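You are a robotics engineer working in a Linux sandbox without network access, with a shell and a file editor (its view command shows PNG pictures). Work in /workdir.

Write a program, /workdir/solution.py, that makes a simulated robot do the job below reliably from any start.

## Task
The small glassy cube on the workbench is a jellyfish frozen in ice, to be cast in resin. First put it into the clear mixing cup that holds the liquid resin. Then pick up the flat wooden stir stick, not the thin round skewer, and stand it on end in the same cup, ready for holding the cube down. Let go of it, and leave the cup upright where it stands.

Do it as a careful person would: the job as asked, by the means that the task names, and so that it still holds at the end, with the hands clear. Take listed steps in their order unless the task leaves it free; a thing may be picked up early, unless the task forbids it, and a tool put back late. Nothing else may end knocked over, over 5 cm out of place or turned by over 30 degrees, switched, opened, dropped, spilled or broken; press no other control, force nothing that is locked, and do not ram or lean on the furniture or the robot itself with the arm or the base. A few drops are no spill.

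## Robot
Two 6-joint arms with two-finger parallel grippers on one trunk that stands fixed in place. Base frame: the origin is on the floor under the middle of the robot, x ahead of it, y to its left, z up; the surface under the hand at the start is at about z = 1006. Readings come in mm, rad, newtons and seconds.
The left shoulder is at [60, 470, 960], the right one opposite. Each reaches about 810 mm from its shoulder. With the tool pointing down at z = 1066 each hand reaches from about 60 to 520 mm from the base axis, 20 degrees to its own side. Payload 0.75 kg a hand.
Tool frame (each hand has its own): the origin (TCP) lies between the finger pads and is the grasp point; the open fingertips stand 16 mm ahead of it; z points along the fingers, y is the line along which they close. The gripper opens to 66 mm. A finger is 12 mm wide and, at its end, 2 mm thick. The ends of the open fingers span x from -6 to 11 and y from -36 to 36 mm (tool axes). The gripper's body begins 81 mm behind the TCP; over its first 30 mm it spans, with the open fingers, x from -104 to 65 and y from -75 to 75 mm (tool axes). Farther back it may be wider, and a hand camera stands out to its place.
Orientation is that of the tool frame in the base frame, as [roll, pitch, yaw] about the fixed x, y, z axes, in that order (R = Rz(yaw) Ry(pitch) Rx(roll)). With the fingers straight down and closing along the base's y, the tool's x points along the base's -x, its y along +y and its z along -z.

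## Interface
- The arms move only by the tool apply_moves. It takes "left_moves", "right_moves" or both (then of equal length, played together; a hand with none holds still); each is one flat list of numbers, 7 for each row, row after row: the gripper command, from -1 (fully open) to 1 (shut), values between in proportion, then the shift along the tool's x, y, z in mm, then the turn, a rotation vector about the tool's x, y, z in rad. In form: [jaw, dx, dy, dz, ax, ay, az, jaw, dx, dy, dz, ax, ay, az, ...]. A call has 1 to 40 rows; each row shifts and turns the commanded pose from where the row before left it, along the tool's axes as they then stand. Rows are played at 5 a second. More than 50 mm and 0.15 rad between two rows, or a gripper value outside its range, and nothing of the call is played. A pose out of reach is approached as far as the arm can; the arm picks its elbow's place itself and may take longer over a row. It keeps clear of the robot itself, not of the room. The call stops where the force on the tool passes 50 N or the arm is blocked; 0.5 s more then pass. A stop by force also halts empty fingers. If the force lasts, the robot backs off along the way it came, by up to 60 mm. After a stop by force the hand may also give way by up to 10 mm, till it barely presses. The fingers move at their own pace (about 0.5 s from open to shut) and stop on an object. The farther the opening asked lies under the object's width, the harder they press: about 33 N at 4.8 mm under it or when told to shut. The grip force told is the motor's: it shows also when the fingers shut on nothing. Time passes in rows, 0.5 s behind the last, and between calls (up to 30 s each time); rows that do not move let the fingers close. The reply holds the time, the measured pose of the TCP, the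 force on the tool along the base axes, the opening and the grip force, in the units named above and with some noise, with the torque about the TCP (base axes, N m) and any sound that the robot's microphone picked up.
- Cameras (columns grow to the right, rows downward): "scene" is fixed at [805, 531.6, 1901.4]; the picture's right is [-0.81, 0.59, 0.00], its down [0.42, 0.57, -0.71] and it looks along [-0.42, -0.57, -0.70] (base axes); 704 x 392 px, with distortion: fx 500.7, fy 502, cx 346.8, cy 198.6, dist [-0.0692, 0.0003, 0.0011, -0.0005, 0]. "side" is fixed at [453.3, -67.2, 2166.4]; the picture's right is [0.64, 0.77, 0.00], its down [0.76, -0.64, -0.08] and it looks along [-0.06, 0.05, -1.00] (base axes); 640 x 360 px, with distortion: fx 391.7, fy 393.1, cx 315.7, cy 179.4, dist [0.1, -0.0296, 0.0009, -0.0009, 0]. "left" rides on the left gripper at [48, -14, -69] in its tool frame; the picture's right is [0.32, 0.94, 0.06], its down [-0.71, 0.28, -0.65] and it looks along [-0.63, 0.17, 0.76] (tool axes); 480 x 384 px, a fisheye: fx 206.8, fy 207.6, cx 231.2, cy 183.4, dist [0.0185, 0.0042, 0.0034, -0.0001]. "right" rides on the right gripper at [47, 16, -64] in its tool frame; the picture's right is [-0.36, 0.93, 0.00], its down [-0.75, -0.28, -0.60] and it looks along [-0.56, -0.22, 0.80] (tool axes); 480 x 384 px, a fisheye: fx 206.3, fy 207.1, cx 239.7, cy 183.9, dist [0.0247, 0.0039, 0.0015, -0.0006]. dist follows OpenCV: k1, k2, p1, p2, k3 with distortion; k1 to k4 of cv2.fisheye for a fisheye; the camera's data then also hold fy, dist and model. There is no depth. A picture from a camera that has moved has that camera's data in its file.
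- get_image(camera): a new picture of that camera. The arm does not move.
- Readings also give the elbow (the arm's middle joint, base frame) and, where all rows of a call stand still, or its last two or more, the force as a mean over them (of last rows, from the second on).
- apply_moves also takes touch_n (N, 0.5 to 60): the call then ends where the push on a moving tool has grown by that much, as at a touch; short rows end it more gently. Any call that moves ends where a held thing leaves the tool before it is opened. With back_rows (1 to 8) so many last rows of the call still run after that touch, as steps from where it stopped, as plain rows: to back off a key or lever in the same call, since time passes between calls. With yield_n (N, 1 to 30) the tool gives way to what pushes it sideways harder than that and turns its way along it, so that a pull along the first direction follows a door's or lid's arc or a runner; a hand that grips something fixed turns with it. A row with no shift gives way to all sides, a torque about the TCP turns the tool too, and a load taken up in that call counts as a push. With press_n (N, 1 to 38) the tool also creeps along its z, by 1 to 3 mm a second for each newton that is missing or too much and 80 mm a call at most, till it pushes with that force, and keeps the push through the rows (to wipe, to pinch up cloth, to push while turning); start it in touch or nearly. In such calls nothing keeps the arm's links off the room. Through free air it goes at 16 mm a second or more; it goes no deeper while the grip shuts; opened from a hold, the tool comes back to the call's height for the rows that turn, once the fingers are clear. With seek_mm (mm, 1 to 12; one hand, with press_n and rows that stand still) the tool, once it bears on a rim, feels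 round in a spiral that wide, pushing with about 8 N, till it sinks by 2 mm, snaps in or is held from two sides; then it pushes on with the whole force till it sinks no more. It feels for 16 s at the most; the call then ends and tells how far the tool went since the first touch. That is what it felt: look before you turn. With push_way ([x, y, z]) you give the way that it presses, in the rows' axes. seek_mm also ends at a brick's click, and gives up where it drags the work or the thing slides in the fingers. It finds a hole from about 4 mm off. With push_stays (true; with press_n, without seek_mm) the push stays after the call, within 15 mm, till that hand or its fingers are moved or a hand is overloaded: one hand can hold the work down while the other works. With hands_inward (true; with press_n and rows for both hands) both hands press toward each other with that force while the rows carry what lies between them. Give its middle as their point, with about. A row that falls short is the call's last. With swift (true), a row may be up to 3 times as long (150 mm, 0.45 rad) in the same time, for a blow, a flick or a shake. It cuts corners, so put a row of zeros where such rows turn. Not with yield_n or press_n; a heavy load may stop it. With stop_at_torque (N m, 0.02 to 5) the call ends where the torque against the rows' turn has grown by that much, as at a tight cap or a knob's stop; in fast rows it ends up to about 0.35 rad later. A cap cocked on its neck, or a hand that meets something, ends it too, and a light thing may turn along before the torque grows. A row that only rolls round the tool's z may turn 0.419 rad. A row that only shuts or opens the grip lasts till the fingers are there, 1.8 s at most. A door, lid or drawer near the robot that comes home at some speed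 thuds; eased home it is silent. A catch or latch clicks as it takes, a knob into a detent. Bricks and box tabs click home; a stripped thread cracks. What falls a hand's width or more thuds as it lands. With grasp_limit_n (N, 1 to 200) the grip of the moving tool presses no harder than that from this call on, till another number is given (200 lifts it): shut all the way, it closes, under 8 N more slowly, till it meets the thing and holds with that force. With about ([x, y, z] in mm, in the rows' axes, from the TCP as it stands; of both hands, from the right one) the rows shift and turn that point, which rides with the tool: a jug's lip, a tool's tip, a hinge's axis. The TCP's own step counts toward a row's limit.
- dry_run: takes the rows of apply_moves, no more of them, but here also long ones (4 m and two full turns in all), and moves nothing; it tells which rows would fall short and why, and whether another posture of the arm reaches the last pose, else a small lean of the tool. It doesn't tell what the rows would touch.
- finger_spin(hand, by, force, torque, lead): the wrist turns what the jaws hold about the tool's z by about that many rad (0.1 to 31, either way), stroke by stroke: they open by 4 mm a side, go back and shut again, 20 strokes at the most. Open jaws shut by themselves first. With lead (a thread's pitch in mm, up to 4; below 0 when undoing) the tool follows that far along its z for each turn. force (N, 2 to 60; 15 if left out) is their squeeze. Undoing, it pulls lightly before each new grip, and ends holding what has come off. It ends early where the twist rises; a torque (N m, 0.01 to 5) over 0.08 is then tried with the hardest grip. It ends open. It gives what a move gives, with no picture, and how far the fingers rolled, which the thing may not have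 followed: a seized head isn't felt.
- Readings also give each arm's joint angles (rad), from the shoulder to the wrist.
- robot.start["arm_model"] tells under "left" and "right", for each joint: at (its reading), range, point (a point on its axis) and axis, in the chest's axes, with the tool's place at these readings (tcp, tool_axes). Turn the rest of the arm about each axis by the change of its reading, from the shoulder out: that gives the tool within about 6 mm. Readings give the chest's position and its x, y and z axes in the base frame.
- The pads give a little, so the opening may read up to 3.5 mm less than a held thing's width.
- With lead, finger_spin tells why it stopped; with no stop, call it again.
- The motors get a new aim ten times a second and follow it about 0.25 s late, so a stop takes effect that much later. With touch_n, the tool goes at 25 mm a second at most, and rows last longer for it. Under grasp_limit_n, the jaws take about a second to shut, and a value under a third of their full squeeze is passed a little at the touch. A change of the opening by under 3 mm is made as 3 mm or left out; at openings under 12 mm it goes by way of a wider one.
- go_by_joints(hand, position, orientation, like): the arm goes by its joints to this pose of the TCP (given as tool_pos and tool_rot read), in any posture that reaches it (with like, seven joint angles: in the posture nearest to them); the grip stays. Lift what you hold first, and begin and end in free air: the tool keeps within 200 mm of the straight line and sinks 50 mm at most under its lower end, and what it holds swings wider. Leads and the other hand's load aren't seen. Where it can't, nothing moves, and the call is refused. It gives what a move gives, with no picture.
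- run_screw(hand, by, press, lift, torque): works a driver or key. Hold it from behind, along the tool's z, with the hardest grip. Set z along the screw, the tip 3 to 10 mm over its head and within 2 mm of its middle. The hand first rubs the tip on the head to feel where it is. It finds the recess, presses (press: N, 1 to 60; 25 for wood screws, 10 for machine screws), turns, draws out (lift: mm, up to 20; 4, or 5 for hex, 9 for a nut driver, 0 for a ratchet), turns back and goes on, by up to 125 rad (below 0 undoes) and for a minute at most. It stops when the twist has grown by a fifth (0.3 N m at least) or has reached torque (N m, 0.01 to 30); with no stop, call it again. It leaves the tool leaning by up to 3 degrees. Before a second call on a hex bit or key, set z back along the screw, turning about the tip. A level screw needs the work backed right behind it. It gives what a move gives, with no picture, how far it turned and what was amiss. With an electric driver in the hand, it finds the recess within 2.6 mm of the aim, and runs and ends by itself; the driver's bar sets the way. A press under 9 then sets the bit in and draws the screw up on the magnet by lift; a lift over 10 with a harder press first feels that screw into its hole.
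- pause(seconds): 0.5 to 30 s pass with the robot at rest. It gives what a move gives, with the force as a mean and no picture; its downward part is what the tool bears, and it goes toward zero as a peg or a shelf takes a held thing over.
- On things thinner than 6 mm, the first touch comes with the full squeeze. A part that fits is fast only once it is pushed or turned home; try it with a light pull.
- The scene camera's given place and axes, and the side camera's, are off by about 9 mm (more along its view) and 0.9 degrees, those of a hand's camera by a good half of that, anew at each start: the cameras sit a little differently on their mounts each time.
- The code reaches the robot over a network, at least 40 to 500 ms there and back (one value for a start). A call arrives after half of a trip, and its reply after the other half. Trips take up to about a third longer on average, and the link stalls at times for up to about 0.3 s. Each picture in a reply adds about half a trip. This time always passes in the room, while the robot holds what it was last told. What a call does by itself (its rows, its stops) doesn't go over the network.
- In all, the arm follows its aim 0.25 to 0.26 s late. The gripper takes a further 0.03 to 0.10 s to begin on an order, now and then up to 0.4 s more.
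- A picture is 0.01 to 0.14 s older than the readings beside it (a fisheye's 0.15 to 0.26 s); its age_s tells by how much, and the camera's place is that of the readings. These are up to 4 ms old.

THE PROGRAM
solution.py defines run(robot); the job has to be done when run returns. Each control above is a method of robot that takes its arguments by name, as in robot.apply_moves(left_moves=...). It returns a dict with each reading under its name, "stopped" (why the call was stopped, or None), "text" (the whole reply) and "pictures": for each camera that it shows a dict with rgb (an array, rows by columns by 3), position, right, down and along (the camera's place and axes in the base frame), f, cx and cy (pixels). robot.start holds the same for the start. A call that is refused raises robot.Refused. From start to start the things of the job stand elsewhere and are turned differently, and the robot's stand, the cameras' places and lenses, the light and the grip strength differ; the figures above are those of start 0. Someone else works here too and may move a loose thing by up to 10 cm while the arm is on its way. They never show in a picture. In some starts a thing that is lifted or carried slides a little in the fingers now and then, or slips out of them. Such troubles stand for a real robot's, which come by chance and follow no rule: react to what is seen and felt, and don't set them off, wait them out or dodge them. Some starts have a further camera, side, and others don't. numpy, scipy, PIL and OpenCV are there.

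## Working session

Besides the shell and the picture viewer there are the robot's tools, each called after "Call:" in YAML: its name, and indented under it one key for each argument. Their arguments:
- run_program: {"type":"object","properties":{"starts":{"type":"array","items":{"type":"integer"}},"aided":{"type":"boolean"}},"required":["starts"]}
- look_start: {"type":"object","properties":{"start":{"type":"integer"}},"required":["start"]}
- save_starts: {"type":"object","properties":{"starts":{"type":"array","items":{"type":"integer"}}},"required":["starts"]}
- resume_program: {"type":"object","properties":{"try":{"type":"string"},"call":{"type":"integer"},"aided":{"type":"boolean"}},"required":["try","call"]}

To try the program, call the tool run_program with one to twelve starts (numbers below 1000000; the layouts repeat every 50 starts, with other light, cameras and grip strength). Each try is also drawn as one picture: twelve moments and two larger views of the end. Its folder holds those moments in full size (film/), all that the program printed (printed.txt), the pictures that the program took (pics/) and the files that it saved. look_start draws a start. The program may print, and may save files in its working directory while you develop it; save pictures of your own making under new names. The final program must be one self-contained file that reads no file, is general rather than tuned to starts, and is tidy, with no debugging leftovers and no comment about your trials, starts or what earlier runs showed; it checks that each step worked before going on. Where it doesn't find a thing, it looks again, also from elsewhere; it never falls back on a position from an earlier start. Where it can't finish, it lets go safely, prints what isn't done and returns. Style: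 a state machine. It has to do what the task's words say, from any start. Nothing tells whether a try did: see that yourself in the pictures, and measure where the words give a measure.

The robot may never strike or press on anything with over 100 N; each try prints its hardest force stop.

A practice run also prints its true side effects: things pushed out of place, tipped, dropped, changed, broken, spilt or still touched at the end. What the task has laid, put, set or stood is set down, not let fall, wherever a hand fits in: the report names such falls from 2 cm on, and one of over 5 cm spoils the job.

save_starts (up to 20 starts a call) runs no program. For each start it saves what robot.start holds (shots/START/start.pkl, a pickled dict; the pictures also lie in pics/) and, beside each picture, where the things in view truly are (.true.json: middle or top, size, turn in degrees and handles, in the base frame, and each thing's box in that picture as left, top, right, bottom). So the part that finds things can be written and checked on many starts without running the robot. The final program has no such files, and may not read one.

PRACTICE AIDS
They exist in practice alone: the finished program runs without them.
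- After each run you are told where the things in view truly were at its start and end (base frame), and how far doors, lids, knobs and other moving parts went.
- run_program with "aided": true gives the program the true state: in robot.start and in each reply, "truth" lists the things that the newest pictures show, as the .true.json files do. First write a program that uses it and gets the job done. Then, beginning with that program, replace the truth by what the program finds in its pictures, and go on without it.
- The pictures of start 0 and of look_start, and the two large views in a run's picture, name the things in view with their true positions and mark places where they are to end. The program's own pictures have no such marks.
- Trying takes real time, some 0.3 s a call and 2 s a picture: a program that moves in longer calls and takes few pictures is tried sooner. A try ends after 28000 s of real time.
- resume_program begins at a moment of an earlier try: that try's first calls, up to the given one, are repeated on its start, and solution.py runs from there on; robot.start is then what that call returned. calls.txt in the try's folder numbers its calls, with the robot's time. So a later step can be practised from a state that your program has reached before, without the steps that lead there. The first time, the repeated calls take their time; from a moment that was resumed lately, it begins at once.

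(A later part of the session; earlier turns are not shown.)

View /workdir/v/a.png

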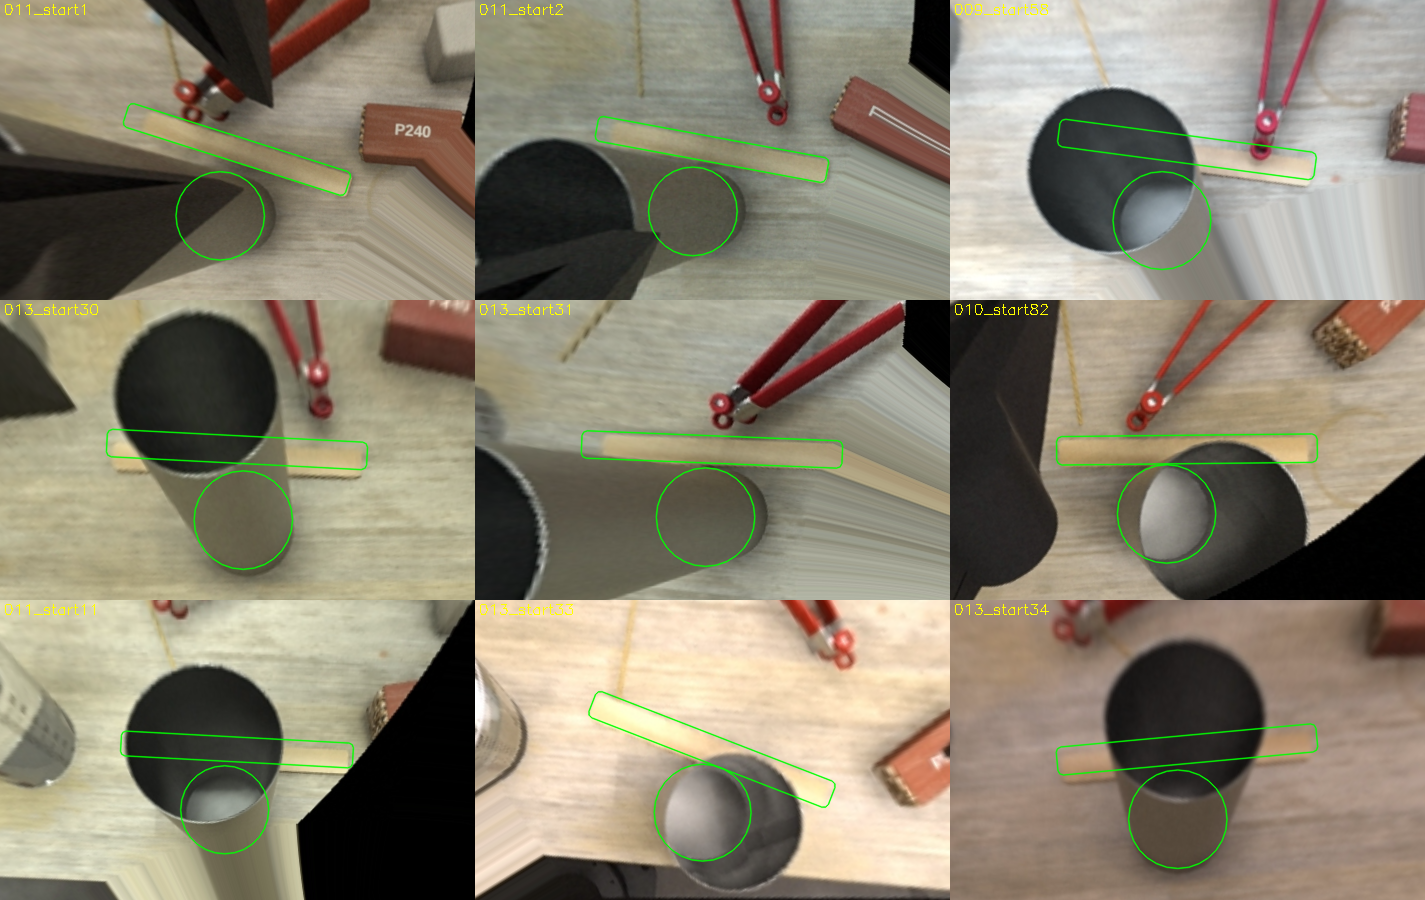

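```bash
cd /workdir && tail -5 train2.log && ls -la nets && wc -l src/*.py *.py
```

```text
3692 pictures 204472 weights
600 81 IoU [66.  56.3 65.4 58.6 62.3 66.9 59.  29.4] sq [ 37.9  33.8 102.2  68.4  46.5  98.1  40.6  40.9]
1200 154 IoU [61.5 56.1 68.3 61.7 60.4 66.  57.3 26.1] sq [ 35.8  40.2 110.2  83.6  46.2 111.6  42.1  39.1]
1800 226 IoU [64.3 62.1 68.4 58.8 62.9 65.4 58.7 27.7] sq [ 39.4  23.4  88.1  66.6  50.  108.2  51.5  43.3]
total 1608
drwxr-xr-x  2 agent agent   4096 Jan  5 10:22 .
drwxr-xr-x 11 agent agent   4096 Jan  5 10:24 ..
-rw-r--r--  1 agent agent 819080 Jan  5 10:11 r1.pkl
-rw-r--r--  1 agent agent 819080 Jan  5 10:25 r2.pkl
   101 src/a_base.py
   154 src/b_arm.py
    35 src/c0_shapes.py
   151 src/c1_view.py
   243 src/c2_scene.py
   316 src/d_plan.py
    64 src/kin0.py
   132 src/t_collect.py
    27 src/t_truth.py
    18 clut.py
    21 fing1.py
    42 fing2.py
    34 fing3.py
    27 fitstart.py
    31 geo.py
    36 herr.py
    21 herr2.py
     7 herr3.py
   161 label.py
    24 lay.py
    11 lib.py
    16 mont.py
    10 moved.py
    87 net.py
    11 ortho.py
     6 pack0.py
    20 plantest.py
    53 recs.py
   109 relabel.py
    17 shape0.py
    14 shapes.py
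    12 solution.py
    14 summ.py
     5 tl.py
    58 train.py
    14 vlog.py
    14 vnet.py
  2116 total
```

```bash
cd /workdir && cat src/a_base.py src/b_arm.py src/c0_shapes.py
```

```text
"""Put the ice cube into the cup of resin, then stand the stir stick in the same cup.

A small segmentation network outlines the things in each picture. A Kalman filter fits
their shapes, the bench's height and the errors of the cameras and hands to these
outlines. A state machine (class Job) plans, moves and checks each step with that estimate.
Lengths are in mm, angles in rad, and poses are 4 x 4 matrices in the base frame.
"""
import base64
import copy
import io
import itertools
import zlib
from collections import namedtuple

import cv2
import numpy as np
from scipy import linalg, ndimage
from scipy.spatial.transform import Rotation

UP = np.array([0.0, 0.0, 1.0])
FULL_OPENING = 66.0
FRICTION = 11.0                              # N; the joints' friction reads as less than this
FINGERTIP = np.array([4.3, 0.0, 16.0])       # middle of the fingers' ends, tool frame
FINGERTIP_EDGE = np.array([9.2, 0.0, 16.0])  # their edge on the side of the hand camera


class StepFailed(Exception):
    """A step did not work out; the state machine looks again and starts it anew."""


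# ---------------------------------------------------------------- geometry

def unit(v):
    return v / np.maximum(np.linalg.norm(v, axis=-1, keepdims=True), 1e-9)


def heading_of(v):
    return np.arctan2(v[1], v[0])


def level(heading):
    """The horizontal unit vector with this heading."""
    return np.array([np.cos(heading), np.sin(heading), 0.0])


def turn(rotvec):
    return cv2.Rodrigues(np.array(rotvec, float))[0]


def turn_between(a, b):
    """The rotation vector that takes pose a to pose b, in a's axes."""
    return Rotation.from_matrix(a[:3, :3].T @ b[:3, :3]).as_rotvec()


def frame(position, axes=np.eye(3)):
    pose = np.eye(4)
    pose[:3, :3], pose[:3, 3] = axes, position
    return pose


def shifted(pose, shift):
    return frame(pose[:3, 3] + shift, pose[:3, :3])


def transform(pose, points):
    return points @ pose[:3, :3].T + pose[:3, 3]


def camera_pose(picture):
    axes = np.transpose([picture["right"], picture["down"], picture["along"]])
    return frame(picture["position"], Rotation.from_matrix(axes).as_matrix())


def tool_axes(heading, tilt):
    """Fingers down, then swung out by tilt toward the heading; the camera is underneath."""
    return turn(heading * UP) @ turn([0, np.pi - tilt, 0])


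def eased(count):
    """Fractions of a move: about count even steps, with a gentle start and end."""
    steps = np.r_[0.3, 0.65, np.ones(max(count - 2, 0)), 0.7, 0.35] if count > 1 else np.ones(1)
    return np.cumsum(steps) / steps.sum()


def box_points(low, high, spacing):
    """Points on the surface of a box."""
    axes = [np.linspace(a, b, int(np.ceil((b - a) / spacing)) + 1) for a, b in zip(low, high)]
    grid = np.stack(np.meshgrid(*axes), -1).reshape(-1, 3)
    return grid[((grid == low) | (grid == high)).any(1)]


def level_grid(low, high, spacing):
    """The x and y of a grid's points, indexed by x and then by y."""
    return np.stack(np.mgrid[low[0]:high[0]:spacing, low[1]:high[1]:spacing], -1).astype(float)


def distance_to_segment(points, a, b):
    along = np.clip((points - a) @ (b - a) / ((b - a) @ (b - a)), 0, 1)
    return np.linalg.norm(points - a - along[:, None] * (b - a), axis=1)


# ---------------------------------------------------------------- arms

class Arm:
    """One arm: its kinematics, its shape and its moves.

    Poses given to it are true poses. `error` (a shift, then a rotation vector, in base
    axes) tells how the true hand lies against the pose that the motors read.
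    """

    HOUSING = np.vstack([box_points((-27, -75, -103), (30, 75, -75), 20),
                         box_points((-104, -21, -140), (-55, 21, -97), 22),
                         box_points((-35, -35, -230), (35, 35, -125), 35)])

    def __init__(self, robot, name):
        self.robot, self.name = robot, name
        start = robot.start
        model = start["arm_model"][name]
        shoulder, elbow, wrist = (np.array(model["point"][i]) for i in (1, 3, 5))
        upper = elbow - shoulder
        self.shoulder = shoulder + start["chest position"]
        self.side = np.sign(self.shoulder[1])
        self.links = np.linalg.norm([upper, wrist - elbow, model["tcp"] - wrist], axis=1)
        outward = np.cross(model["axis"][1], UP)
        self.crank = np.arctan2(upper @ outward, upper[2]) - model["at"][1]
        self.low, self.high = np.array(model["range"])[[0, 1, 3, 4, 5, 6]].T
        self.low[4] = 0.1   # the wrist stays bent one way, clear of its singularity
        self.error = np.zeros(6)
        self.jaw = -1.0
        self.take(start)
        self.aim = self.reading
        self.bracket = np.linalg.solve(self.reading, camera_pose(start["pictures"][name]))

    def take(self, reply):
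        axes = Rotation.from_euler("xyz", reply[self.name + "_tool_rot"]).as_matrix()
        self.reading = frame(reply[self.name + "_tool_pos"], axes)
        self.opening = reply[self.name + "_gripper_width"]
        # The upward push on the hand that would account for the torque at the shoulder.
        lever = self.reading[:3, 3] - self.shoulder
        torque = np.cross(lever, reply[self.name + "_wrist_force"]) + 1e3 * np.array(reply[self.name + "_moment"])
        axis = np.cross(level(self.inverse(self.reading)[0][0]), UP)
        self.support = torque @ axis / max(np.hypot(*lever[:2]), 100.0)

    @property
    def pose(self):
        return frame(self.reading[:3, 3] + self.error[:3], turn(self.error[3:]) @ self.reading[:3, :3])

    def as_read(self, pose):
        return frame(pose[:3, 3] - self.error[:3], turn(-self.error[3:]) @ pose[:3, :3])

    def elbow(self, joints):
        pitch = joints[1] + self.crank
        return self.shoulder + self.links[0] * (np.sin(pitch) * level(joints[0]) + np.cos(pitch) * UP)

    def forward(self, joints):
        forearm = turn(joints[0] * UP) @ turn([0, joints[1] + joints[2], 0])
        axes = forearm @ turn(joints[3] * UP) @ turn([0, joints[4], 0]) @ turn(joints[5] * UP)
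        return frame(self.elbow(joints) + self.links[1] * forearm[:, 2] + self.links[2] * axes[:, 2], axes)

    def inverse(self, reading):
        """The joints that give this reading, and how much reach is left there."""
        upper, fore, hand = self.links
        wrist = reading[:3, 3] - hand * reading[:3, 2] - self.shoulder
        spare = upper + fore - np.linalg.norm(wrist)
        span = upper + fore - np.clip(spare, 2.0, 500.0)
        pitch = np.arctan2(np.hypot(*wrist[:2]), wrist[2])
        first = pitch - np.arccos((upper ** 2 + span ** 2 - fore ** 2) / (2 * upper * span))
        second = pitch + np.arccos((fore ** 2 + span ** 2 - upper ** 2) / (2 * fore * span))
        m = (turn(heading_of(wrist) * UP) @ turn([0, second, 0])).T @ reading[:3, :3]
        return np.array([heading_of(wrist), first - self.crank, second - first + self.crank,
                         np.arctan2(m[1, 2], m[0, 2]), np.arccos(np.clip(m[2, 2], -1, 1)),
                         np.arctan2(m[2, 1], -m[2, 0])]), spare

    def joints_for(self, pose, margin=1.0):
        """The joints for a true pose, or None if it is too near the end of the arm's range."""
        joints, spare = self.inverse(self.as_read(pose))
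        room = min((joints - self.low).min(), (self.high - joints).min())
        return joints if spare > 3 + 9 * margin and room > 0.02 + 0.07 * margin else None

    def hand_points(self, opening):
        """Points on the hand's surface in the tool frame."""
        back = np.r_[0:65:8, 73, 91]
        edges = np.interp(back, [0, 73], [-0.7, -26.5]), np.interp(back, [0, 73], [9.2, 24.5])
        outside = opening / 2 + np.interp(back, [0, 64, 75], [2, 30, 26.5])
        fingers = [np.c_[x, sign * outside, FINGERTIP[2] - back]
                   for x in (*edges, np.mean(edges, 0)) for sign in (-1, 1)]
        camera = self.bracket[:3, 3] + 12 * unit(box_points(-np.ones(3), np.ones(3), 1))
        return np.vstack([*fingers, self.HOUSING, camera])

    def play(self, aims, **options):
        """Send the commanded pose through these poses, a row for each."""
        for first in range(0, len(aims), 40):
            rows, last = [], self.aim
            for aim in aims[first:first + 40]:
                rows += [self.jaw, *last[:3, :3].T @ (aim - last)[:3, 3], *turn_between(last, aim)]
                last = aim
            reply = self.robot.apply_moves(**{self.name + "_moves": [float(v) for v in rows]}, **options)
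            self.take(reply)
            self.aim = self.reading if reply["stopped"] else last
            if reply["stopped"]:
                raise StepFailed(reply["stopped"])

    def straight(self, goal, step):
        """Move the commanded pose to goal along a line, as far as the joints allow."""
        shift, rotvec = (goal - self.aim)[:3, 3], turn_between(self.aim, goal)
        count = int(max(np.linalg.norm(shift) / step, np.linalg.norm(rotvec) / 0.08)) + 1
        aims = []
        for part in eased(count):
            joints, _ = self.inverse(frame(self.aim[:3, 3] + part * shift,
                                           self.aim[:3, :3] @ turn(part * rotvec)))
            aims.append(self.forward(np.clip(joints, self.low + 0.01, self.high - 0.01)))
        self.play(aims)

    def line(self, pose, step=25.0):
        self.straight(self.as_read(pose), step)

    def nudge(self, shift, step=8.0):
        self.straight(shifted(self.aim, shift), step)

    def close_in(self, pose, step=10.0):
        """Move by what still separates the hand from pose, whatever the joints' lag."""
        goal = self.as_read(pose)
        lag = (self.aim - self.reading)[:3, 3]
        lag *= min(1.0, 35.0 / max(np.linalg.norm(lag), 1.0))
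        twist = np.clip(turn_between(self.reading, self.aim), -0.05, 0.05)
        self.straight(frame(goal[:3, 3] + lag, goal[:3, :3] @ turn(twist)), step)

    def settle(self, pose, across=1.3, height=3.0):
        for _ in range(5):
            miss = (pose - self.pose)[:3, 3]
            if np.hypot(*miss[:2]) < across and abs(miss[2]) < height:
                break
            self.close_in(pose)

    def touch_down(self, pose):
        """Lower the hand toward pose in small steps, until the bench pushes back."""
        for _ in range(20):
            miss = (pose - self.pose)[:3, 3]
            if self.support > (FRICTION if miss[2] > -4 else 1.3 * FRICTION) or (self.reading - self.aim)[2, 3] > 22:
                break
            self.nudge(np.r_[0.6 * miss[:2] * (miss[2] < -5), min(miss[2] + 10, -3)])
        if abs(self.pose[2, 3] - pose[2, 3]) > 12:
            raise StepFailed(f"the {self.name} hand does not feel the bench where it should be")

    def open_to(self, opening):
        self.jaw = float(np.clip(1 - 2 * opening / FULL_OPENING, -1, 1))
        self.play([self.aim])

    def shut(self):
        """Close slowly, so that nothing is flicked away, and then squeeze."""
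        self.jaw = 1.0
        for force in (4, 200):
            self.play([self.aim], grasp_limit_n=force)


# ---------------------------------------------------------------- things

# Usual sizes (length, width, height); the filter finds how far the real ones differ.
USUAL_SIZE = {"cube": np.array([47.0, 47.0, 39.0]), "stick": np.array([205.0, 22.6, 3.4]),
              "cup": np.array([98.0, 98.0, 129.5]), "tin": np.array([77.5, 77.5, 113.0])}
TAPER = {"cup": 0.84, "tin": 1.0}   # foot's width over rim's width


def ring(radius, z, count=28):
    angles = np.arange(count) * 2 * np.pi / count
    return np.c_[radius * np.cos(angles), radius * np.sin(angles), np.full(count, z)]


def rounded_box(radii):
    """Corners of a unit box whose edges are rounded by these radii along x, y and z."""
    arc = unit(np.array(list(itertools.product((0, 1), repeat=3))[1:], float))
    corner = np.unique(0.5 - np.array(radii) * (1 - arc), axis=0)
    return np.vstack([corner * signs for signs in itertools.product((-1, 1), repeat=3)])


# The convex bodies that the network outlines, as fractions of their thing's size.
SHAPES = {"cube": rounded_box([0.12, 0.12, 0.085]),
          "stick": rounded_box([0.02, 0.18, 0.0]),
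          "cup": np.vstack([ring(0.425, -0.49), ring(0.51, 0.495)]),
          "mouth": ring(0.51, 0.495),
          "tin": np.vstack([ring(0.5, -0.5), ring(0.5, 0.5)])}


def finger_wedge(opening, sign):
    """Corners of the last 40 mm of a finger, in the tool frame."""
    tip = itertools.product((-0.7, 9.2), (0.0, 1.9), [16.0])
    back = itertools.product((-14.8, 17.2), (3.9, 19.3), [-24.0])
    return (np.array([*tip, *back]) + [0, opening / 2, 0]) * [1, sign, 1]
```

```bash
cd /workdir && cat src/c1_view.py src/c2_scene.py
```

```text
# ---------------------------------------------------------------- pictures

class Lens:
    """A camera's model. Points are in the camera's frame: right, down, along."""

    def __init__(self, picture):
        self.focal = np.array([picture["f"], picture.get("fy", picture["f"])])
        self.centre = np.array([picture["cx"], picture["cy"]])
        self.distortion = picture.get("dist", np.zeros(5))
        self.fisheye = picture.get("model") == "fisheye"
        self.extent = np.array(picture["rgb"].shape[1::-1])

    def project(self, points):
        if self.fisheye:
            radius = np.hypot(points[:, 0], points[:, 1]) + 1e-9
            angle = np.arctan2(radius, points[:, 2])
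            gain = np.polyval([*self.distortion[::-1], 1], np.minimum(angle, 1.5) ** 2)
            return points[:, :2] * (angle * gain / radius)[:, None] * self.focal + self.centre
        k1, k2, p1, p2, k3 = self.distortion
        flat = np.clip(points[:, :2] / np.maximum(points[:, 2:], 1), -5, 5)
        square = np.minimum((flat ** 2).sum(1), 1.5)
        gain = np.polyval([k3, k2, k1, 1], square) + 2 * flat @ [p2, p1]
        return (flat * gain[:, None] + np.outer(square, [p2, p1])) * self.focal + self.centre

    def outline(self, points, spacing=3.0):
        """Weights that mix a convex body's corners into points all round its silhouette."""
        rays, nearness = unit(points), 1 / np.linalg.norm(points, axis=1)
        axis = unit(rays.mean(0))
        for _ in range(12):
            widest = rays[np.argmin(rays @ axis)]
            if widest @ axis > 0.15:
                break
            axis = unit(axis + 0.15 * widest)
        right = unit(np.array([axis[2], 0, -axis[0]]))
        flat = rays @ np.c_[right, np.cross(axis, right)] / np.maximum(rays @ axis, 0.02)[:, None]
        hull = cv2.convexHull(np.float32(100 * flat), returnPoints=False).ravel()
        hull = np.r_[hull, hull[0]]
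        marks = np.r_[0, np.cumsum(np.linalg.norm(np.diff(rays[hull], axis=0), axis=1))]
        count = int(np.clip(marks[-1] * self.focal[0] / spacing, 16, 160))
        along = np.interp((np.arange(count) + 0.5) / count * marks[-1], marks, np.arange(len(hull)))
        weights = np.zeros((count, len(points)))
        weights[np.arange(count), hull[along.astype(int)]] = 1 - along % 1
        weights[np.arange(count), hull[along.astype(int) + 1]] += along % 1
        return weights * nearness / (weights @ nearness)[:, None]


def outward_normals(pixels):
    tangents = np.roll(pixels, -1, 0) - np.roll(pixels, 1, 0)
    return unit(tangents[:, ::-1] * [1, -1])


class Segmenter:
    """A small U-Net. For each channel it gives a mask at half the picture's resolution.

    The things' masks are whole silhouettes, grown by MARGIN; "mouth" is the cup's opening;
    "hidden" is the robot and the fisheye's black border; "low" and "tall" are the
    footprints of other things, FOOTPRINT_HEIGHT above the bench.
    """

    CHANNELS = ("cube", "stick", "cup", "mouth", "tin", "hidden", "low", "tall")
    WIDTHS = (32, 32, 48, 48, 48)
    MARGIN = 1.0   # px
    FOOTPRINT_HEIGHT = 15.0

    def __init__(self):
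        widths = self.WIDTHS
        chain = [12, *np.repeat(widths, 2), *widths[-3::-1], widths[0], len(self.CHANNELS)]
        data, self.layers = io.BytesIO(zlib.decompress(base64.b64decode(WEIGHTS))), []
        for inputs, outputs in zip(chain, chain[1:]):
            scale, bias = np.frombuffer(data.read(8 * outputs), "<f4").reshape(2, outputs)
            kernel = np.frombuffer(data.read(9 * inputs * outputs), np.int8).reshape(3, 3, inputs, outputs)
            self.layers.append((kernel * scale, bias))

    def masks(self, rgb):
        layers = iter(self.layers)

        def convolve(x, least=0):
            kernel, bias = next(layers)
            padded = np.pad(x, ((1, 1), (1, 1), (0, 0)))
            return np.maximum(bias + sum(padded[i:i + len(x), j:j + x.shape[1]] @ kernel[i, j]
                                         for i, j in np.ndindex(3, 3)), least)

        def resize(x, factor):
            return cv2.resize(x, None, fx=factor, fy=factor)

        rows, columns, _ = rgb.shape
        x = np.pad(rgb, ((0, -rows % 32), (0, -columns % 32), (0, 0)))
        x = np.float32(1.5 * np.log(x / max(np.percentile(rgb[::4, ::4], 80), 20) + 0.2))
        x, skips = np.dstack([x[i::2, j::2] for i, j in np.ndindex(2, 2)]), []
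        for _ in self.WIDTHS:
            x = convolve(resize(x, 0.5) if skips else x)
            x = x + convolve(x)
            skips.append(x)
        for skip in skips[-2::-1]:
            x = convolve(resize(x, 2) + skip)
        chances = 1 / (1 + np.exp(-convolve(x, least=-20)[:rows // 2, :columns // 2]))
        return dict(zip(self.CHANNELS, cv2.split(chances)))


class View:
    """What the network sees in one picture. Positions in it are full-size pixels."""

    def __init__(self, camera, picture, masks):
        self.camera, self.lens, self.masks = camera, Lens(picture), masks
        self.pose = camera_pose(picture)
        masks["clear"] = np.float32(ndimage.binary_erosion(masks["hidden"] < 0.4, iterations=2))

    def read(self, channel, pixels):
        """A mask's values at a two-dimensional array of positions."""
        return cv2.remap(self.masks[channel], np.float32(pixels / 2 - 0.25), None, cv2.INTER_LINEAR)

    def filled(self, outline, border=0):
        corners = (outline + 0.2 * outward_normals(outline)) / 2 - 0.25 + border
        canvas = np.zeros(np.add(self.masks["clear"].shape, 2 * border), np.float32)
        return cv2.fillPoly(canvas, [np.int32(np.round(16 * corners))], 1.0, shift=4)

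    def compare(self, channel, outline):
        """The share of a silhouette that is in clear view, and how well the mask overlaps that part."""
        expected = self.filled(outline) * self.masks["clear"]
        seen = self.masks[channel] * self.masks["clear"] * cv2.dilate(expected, np.ones((21, 21)))
        share = min(4 * expected.sum() / max(cv2.contourArea(np.float32(outline)), 60), 1.0)
        return share, np.minimum(expected, seen).sum() / max(np.maximum(expected, seen).sum(), 10)

    def best_shift(self, channel, outline, covariance, reach=24):
        """The shift that lays a silhouette on its mask, given how uncertain its position is."""
        gain = np.pad((2 * self.masks[channel] - 0.8) * self.masks["clear"], 2 * reach)
        template = self.filled(outline, reach)
        x, y, width, height = cv2.boundingRect(np.uint8(template))
        if width == 0:
            return np.zeros(2)
        score = cv2.matchTemplate(gain[y:y + height + 2 * reach, x:x + width + 2 * reach],
                                  template[y:y + height, x:x + width], cv2.TM_CCORR).ravel()
        shifts = 2.0 * np.mgrid[-reach:reach + 1, -reach:reach + 1][::-1].reshape(2, -1).T
        oddness = (shifts @ np.linalg.inv(covariance + 4 * np.eye(2)) * shifts).sum(1)
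        return shifts[np.argmax(score / max(score.max(), 10) - 0.02 * oddness)]

    def edges(self, channel, outline, normals, reach):
        """How far along each normal the mask's nearest edge lies (inf if none), and its steepness."""
        steps = np.arange(-reach, reach + 1.0)
        rays = outline[:, None] + (steps[:, None] + Segmenter.MARGIN) * normals[:, None]
        profile = self.read(channel, rays)
        drop = np.maximum(-np.diff(profile), 1e-3)
        crossed = (profile[:, :-1] >= 0.5) & (profile[:, 1:] < 0.5)
        if channel != "hidden":
            clear = self.read("clear", rays) > 0.9
            crossed &= clear[:, 1:] & clear[:, [reach]]
        offsets = np.where(crossed, steps[:-1] + (profile[:, :-1] - 0.5) / drop, np.inf)
        nearest = np.arange(len(outline)), np.abs(offsets).argmin(1)
        return offsets[nearest], drop[nearest]


# ---------------------------------------------------------------- estimation

Measurement = namedtuple("Measurement", "values slopes noise")   # values = slopes @ unknowns + noise
Outline = namedtuple("Outline", "channel pixels slopes usable pixels_per_mm")
Fit = namedtuple("Fit", "filter measurement share overlap")


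class Filter:
    """A Kalman filter over named groups of unknowns."""

    def __init__(self, spreads):
        ends = np.cumsum([len(spread) for spread in spreads.values()])
        self.slots = dict(zip(spreads, np.split(np.arange(ends[-1]), ends)))
        self.mean = np.zeros(ends[-1])
        self.covariance = np.diag(np.concatenate(list(spreads.values())) ** 2.0)
        self.strain = 0.0     # how far the last update moved the mean, in squared deviations
        self.surprise = 0.0   # -2 log of the last measurement's likelihood

    def __getitem__(self, group):
        return self.mean[self.slots[group]]

    def __setitem__(self, group, values):
        self.mean[self.slots[group]] = values

    def copy(self):
        twin = copy.copy(self)
        twin.mean, twin.covariance = self.mean.copy(), self.covariance.copy()
        return twin

    def drift(self, group, spread, keep=1.0):
        """Keep this share of a group's values, and let them change by about spread."""
        slot = self.slots[group]
        self.mean[slot] *= keep
        self.covariance[slot] *= keep
        self.covariance[:, slot] *= keep
        self.covariance[slot, slot] += np.square(spread)

    def linearise(self, function, groups):
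        """The value of a function of the mean, and its slopes with respect to these groups."""
        value = function()
        slopes = np.zeros((*value.shape, len(self.mean)))
        for i in np.concatenate([self.slots[group] for group in groups]):
            if self.covariance[i, i] > 0:
                self.mean[i] += 1e-4
                slopes[..., i] = (function() - value) / 1e-4
                self.mean[i] -= 1e-4
        return value, slopes

    def updated(self, measurement):
        values, slopes, noise = measurement
        cross = slopes @ self.covariance
        root = np.linalg.cholesky(cross @ slopes.T + noise)
        white = linalg.solve_triangular(root, np.c_[values - slopes @ self.mean, cross], lower=True)
        miss, gain = white[:, 0], white[:, 1:]
        result = self.copy()
        result.mean += miss @ gain
        result.covariance -= gain.T @ gain
        result.strain = linalg.solve_triangular(root.T, miss) @ slopes @ (miss @ gain)
        result.surprise = miss @ miss + 2 * np.log(root.diagonal()).sum()
        return result


class Scene:
    """What is known about the bench, the things, the cameras and the hands.

    A thing's place is "bench", "cup" or the name of the hand that holds it. Its unknowns, like
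    those of a camera or a hand, are a shift and a rotation vector.
    """

    # How a thing may suddenly move: pushed about on the bench, or sliding between the fingers.
    PUSHED = np.array([40.0, 40.0, 0, 0, 0, 0.4])
    SLID = np.array([7.0, 0, 7.0, 0.02, 0.25, 0.02])
    HAND_ERROR = np.array([6.0, 6.0, 6.0, 0.025, 0.025, 0.025])
    SYMMETRY = {"cube": np.pi / 2, "stick": np.pi}

    def __init__(self, arms, cameras):
        self.arms = arms
        spreads = {"bench": [40.0], "scale": [0.05]}
        for name in USUAL_SIZE:
            spreads.update({name: np.zeros(6), name + " size": [0.012, 0.012, 0.015]})
        for name in cameras:
            spreads[name + " camera"] = (0.65 if name in arms else 1.0) * np.array([5, 5, 9.5, 0.009, 0.009, 0.009])
        self.filter = Filter({**spreads, **dict.fromkeys(arms, self.HAND_ERROR)})
        self.readings = {name: arm.reading for name, arm in arms.items()}
        self.place, self.axes = {}, {}

    # ---- the estimate

    @property
    def bench(self):
        return self.filter["bench"][0]

    def size(self, name):
        size = USUAL_SIZE[name] * np.exp(self.filter["scale"] + self.filter[name + " size"])
        return size[[0, 0, 2]] if name in TAPER else size

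    def hand(self, name):
        error, reading = self.filter[name], self.readings[name]
        return frame(reading[:3, 3] + error[:3], turn(error[3:]) @ reading[:3, :3])

    def camera(self, view):
        error = self.filter[view.camera + " camera"]
        given = self.hand(view.camera) @ self.arms[view.camera].bracket if view.camera in self.arms else view.pose
        return given @ frame(error[:3], turn(error[3:]))

    def held(self, name):
        """A thing's pose against the hand that holds it."""
        unknowns = self.filter[name]
        return frame(unknowns[:3], np.eye(3) if name in TAPER else turn(unknowns[3:]) @ self.axes[name])

    def pose(self, name):
        if self.place[name] in self.arms:
            return self.hand(self.place[name]) @ self.held(name)
        return shifted(self.held(name), (self.bench + self.size(name)[2] / 2) * UP)

    def put(self, name, place, pose, spread):
        """Start anew with a thing's pose, given against its place."""
        self.place[name], self.axes[name] = place, pose[:3, :3]
        self.filter.drift(name, spread, keep=0)
        self.filter[name] = np.r_[pose[:3, 3], 0, 0, 0]

    def follow_hands(self):
        """The farther a hand has moved since the last look, the more its error has changed."""
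        for name, arm in self.arms.items():
            before, self.readings[name] = self.readings[name], arm.reading
            change = min(0.07 + np.linalg.norm((arm.reading - before)[:3, 3]) / 500
                         + np.linalg.norm(turn_between(before, arm.reading)) / 2.5, 0.7)
            self.filter.drift(name, change * self.HAND_ERROR, keep=np.sqrt(1 - change ** 2))

    # ---- fitting shapes to masks

    def outlines(self, view, name):
        """Where a thing, or the view's own "fingers", should show, and how that depends on the unknowns."""
        groups = {view.camera + " camera"}
        if name == "fingers":
            bodies = [("hidden", finger_wedge(self.arms[view.camera].opening, sign)) for sign in (-1, 1)]
        else:
            bodies = [(channel, SHAPES[channel]) for channel in (("cup", "mouth") if name == "cup" else (name,))]
            groups |= {"bench", "scale", name, name + " size"} | ({view.camera, self.place[name]} & set(self.arms))

        def to_camera():
            body = self.hand(view.camera) if name == "fingers" else self.pose(name) * np.append(self.size(name), 1)
            return np.linalg.solve(self.camera(view), body)

        matrix, slopes = self.filter.linearise(to_camera, groups)
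        for channel, corners in bodies:
            local = view.lens.outline(transform(matrix, corners)) @ corners
            points = transform(matrix, local)
            pixels = view.lens.project(points)
            per_mm = np.stack([view.lens.project(points + step) - pixels for step in np.eye(3) / 100], -1) * 100
            usable = local[:, 2] > (-10 if name == "fingers" else -np.inf)
            yield Outline(channel, pixels, per_mm @ (local @ slopes[:3, :3] + slopes[:3, 3:]).swapaxes(0, 1),
                          usable, view.lens.focal[0] / np.linalg.norm(points, axis=1))

    def silhouette(self, view, name):
        points = transform(np.linalg.solve(self.camera(view), self.pose(name)), SHAPES[name] * self.size(name))
        return view.lens.project(view.lens.outline(points) @ points)

    def rough_measurement(self, view, name, prior):
        """The shift of a thing's whole silhouette onto its mask."""
        outline = next(self.outlines(view, name))
        in_view = view.read("clear", outline.pixels[None])[0] + 1e-3
        slopes = np.average(outline.slopes, axis=0, weights=in_view)
        shift = view.best_shift(name, outline.pixels, slopes @ prior.covariance @ slopes.T)
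        return Measurement(shift + slopes @ self.filter.mean, slopes, np.eye(2))

    def edge_measurement(self, view, name, reach):
        """The distances from a thing's outlines to the edges of its masks, up to reach pixels."""
        parts = []
        for outline in self.outlines(view, name):
            normals = outward_normals(outline.pixels)
            offsets, steepness = view.edges(outline.channel, outline.pixels, normals, reach)
            variances = ((0.13 / steepness) ** 2 + (0.3 * outline.pixels_per_mm) ** 2) * (1 + (3 * offsets / reach) ** 2)
            rows = np.c_[offsets, variances, normals, np.einsum("ni,nij->nj", normals, outline.slopes)]
            parts.append(rows[np.isfinite(offsets) & outline.usable])
        offsets, variances, normals, slopes = np.split(np.vstack(parts), [1, 2, 4], axis=1)
        # Neighbouring points err alike, and a whole mask may be a little shifted, swollen or shrunk.
        noise = np.diag(variances[:, 0]) * max(len(offsets) / 16, 1) + 0.1 * (normals @ normals.T + 1)
        return Measurement(offsets[:, 0] + slopes @ self.filter.mean, slopes, noise) if len(offsets) > 5 else None

    def align(self, view, name, prior):
        """Fit a thing to one view; the estimate itself stays as it is."""
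        estimate, self.filter = self.filter, prior
        if name != "fingers":
            self.filter = prior.updated(self.rough_measurement(view, name, prior))
        for reach in (20, 12, 7, 4, 4):
            measurement = self.edge_measurement(view, name, reach)
            if measurement is None:
                break
            self.filter = prior.updated(measurement)
        quality = (0, 0) if measurement is None else (1, 1) if name == "fingers" else view.compare(name, self.silhouette(view, name))
        fit, self.filter = Fit(self.filter, measurement, *quality), estimate
        return fit

    def from_above(self, view, channel, grid, height):
        """A mask's values at the points of a level grid, this far over the bench."""
        points = np.c_[grid.reshape(-1, 2), np.full(grid.size // 2, self.bench + height)]
        pixels = view.lens.project(transform(np.linalg.inv(self.camera(view)), points)).reshape(grid.shape)
        return view.read(channel, pixels) * view.read("clear", pixels)

    def blob(self, views, name, grid):
        """The strongest sign of a thing on a grid over the bench: its strength, x, y and heading."""
        votes = sum(self.from_above(view, name, grid, self.size(name)[2] / 2) for view in views)
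        smooth = cv2.GaussianBlur(votes, (0, 0), 0.2 * self.size(name)[1] / np.linalg.norm(grid[1, 0] - grid[0, 0]))
        labels, _ = ndimage.label(smooth >= 0.6 * smooth.max(), np.ones((3, 3)))
        points = grid[labels == labels.flat[smooth.argmax()]]
        spread = points - points.mean(0)
        return smooth.max(), *points.mean(0), heading_of(np.linalg.eigh(spread.T @ spread)[1][:, 1])

    def jolts(self, view, name):
        """Guesses at how a thing has moved, if it has."""
        if self.place[name] in self.arms:
            return [np.array([0, 0, 0, 0, pitch, 0]) for pitch in (0, -0.3, 0.3)]
        pose = self.pose(name)
        strength, x, y, heading = self.blob([view], name, pose[:2, 3] + level_grid((-200, -200), (200, 200), 5))
        shift, period = np.array([x, y]) - pose[:2, 3], self.SYMMETRY.get(name, 1)
        angles = {"cube": (-0.4, 0.4), "stick": [(heading - heading_of(pose[:, 0]) + period / 2) % period - period / 2]}
        return [np.r_[shift, 0, 0, 0, angle] for angle in angles.get(name, [0]) if strength > 0.4]

    def track(self, view, name):
        """Update the estimate by one thing in one view. Tells "seen", "moved", "missing" or "unclear"."""
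        steady = self.filter
        share, _ = view.compare(name, self.silhouette(view, name))
        if (view.masks[name] * view.masks["clear"]).max() < 0.5:
            return "missing" if share > 0.7 else "unclear"
        stay, moves = self.align(view, name, steady), []
        for jolt in self.jolts(view, name):
            loose = steady.copy()
            loose.drift(name, self.SLID if self.place[name] in self.arms else self.PUSHED)
            loose[name] += jolt
            moves.append(self.align(view, name, loose))
        move = max(moves, key=lambda fit: fit.overlap, default=None)
        if (move and move.share > 0.35 and move.overlap > max(0.62, stay.overlap - 0.01)
                and np.linalg.norm(move.filter[name] - steady[name]) < 125
                and steady.updated(move.measurement).surprise > move.filter.surprise + 12):
            self.filter = move.filter
            return "moved"
        if stay.overlap > 0.45 and stay.filter.strain < 40:
            self.filter = stay.filter
            return "seen"
        return "missing" if share > 0.7 and stay.overlap < 0.1 else "unclear"
```

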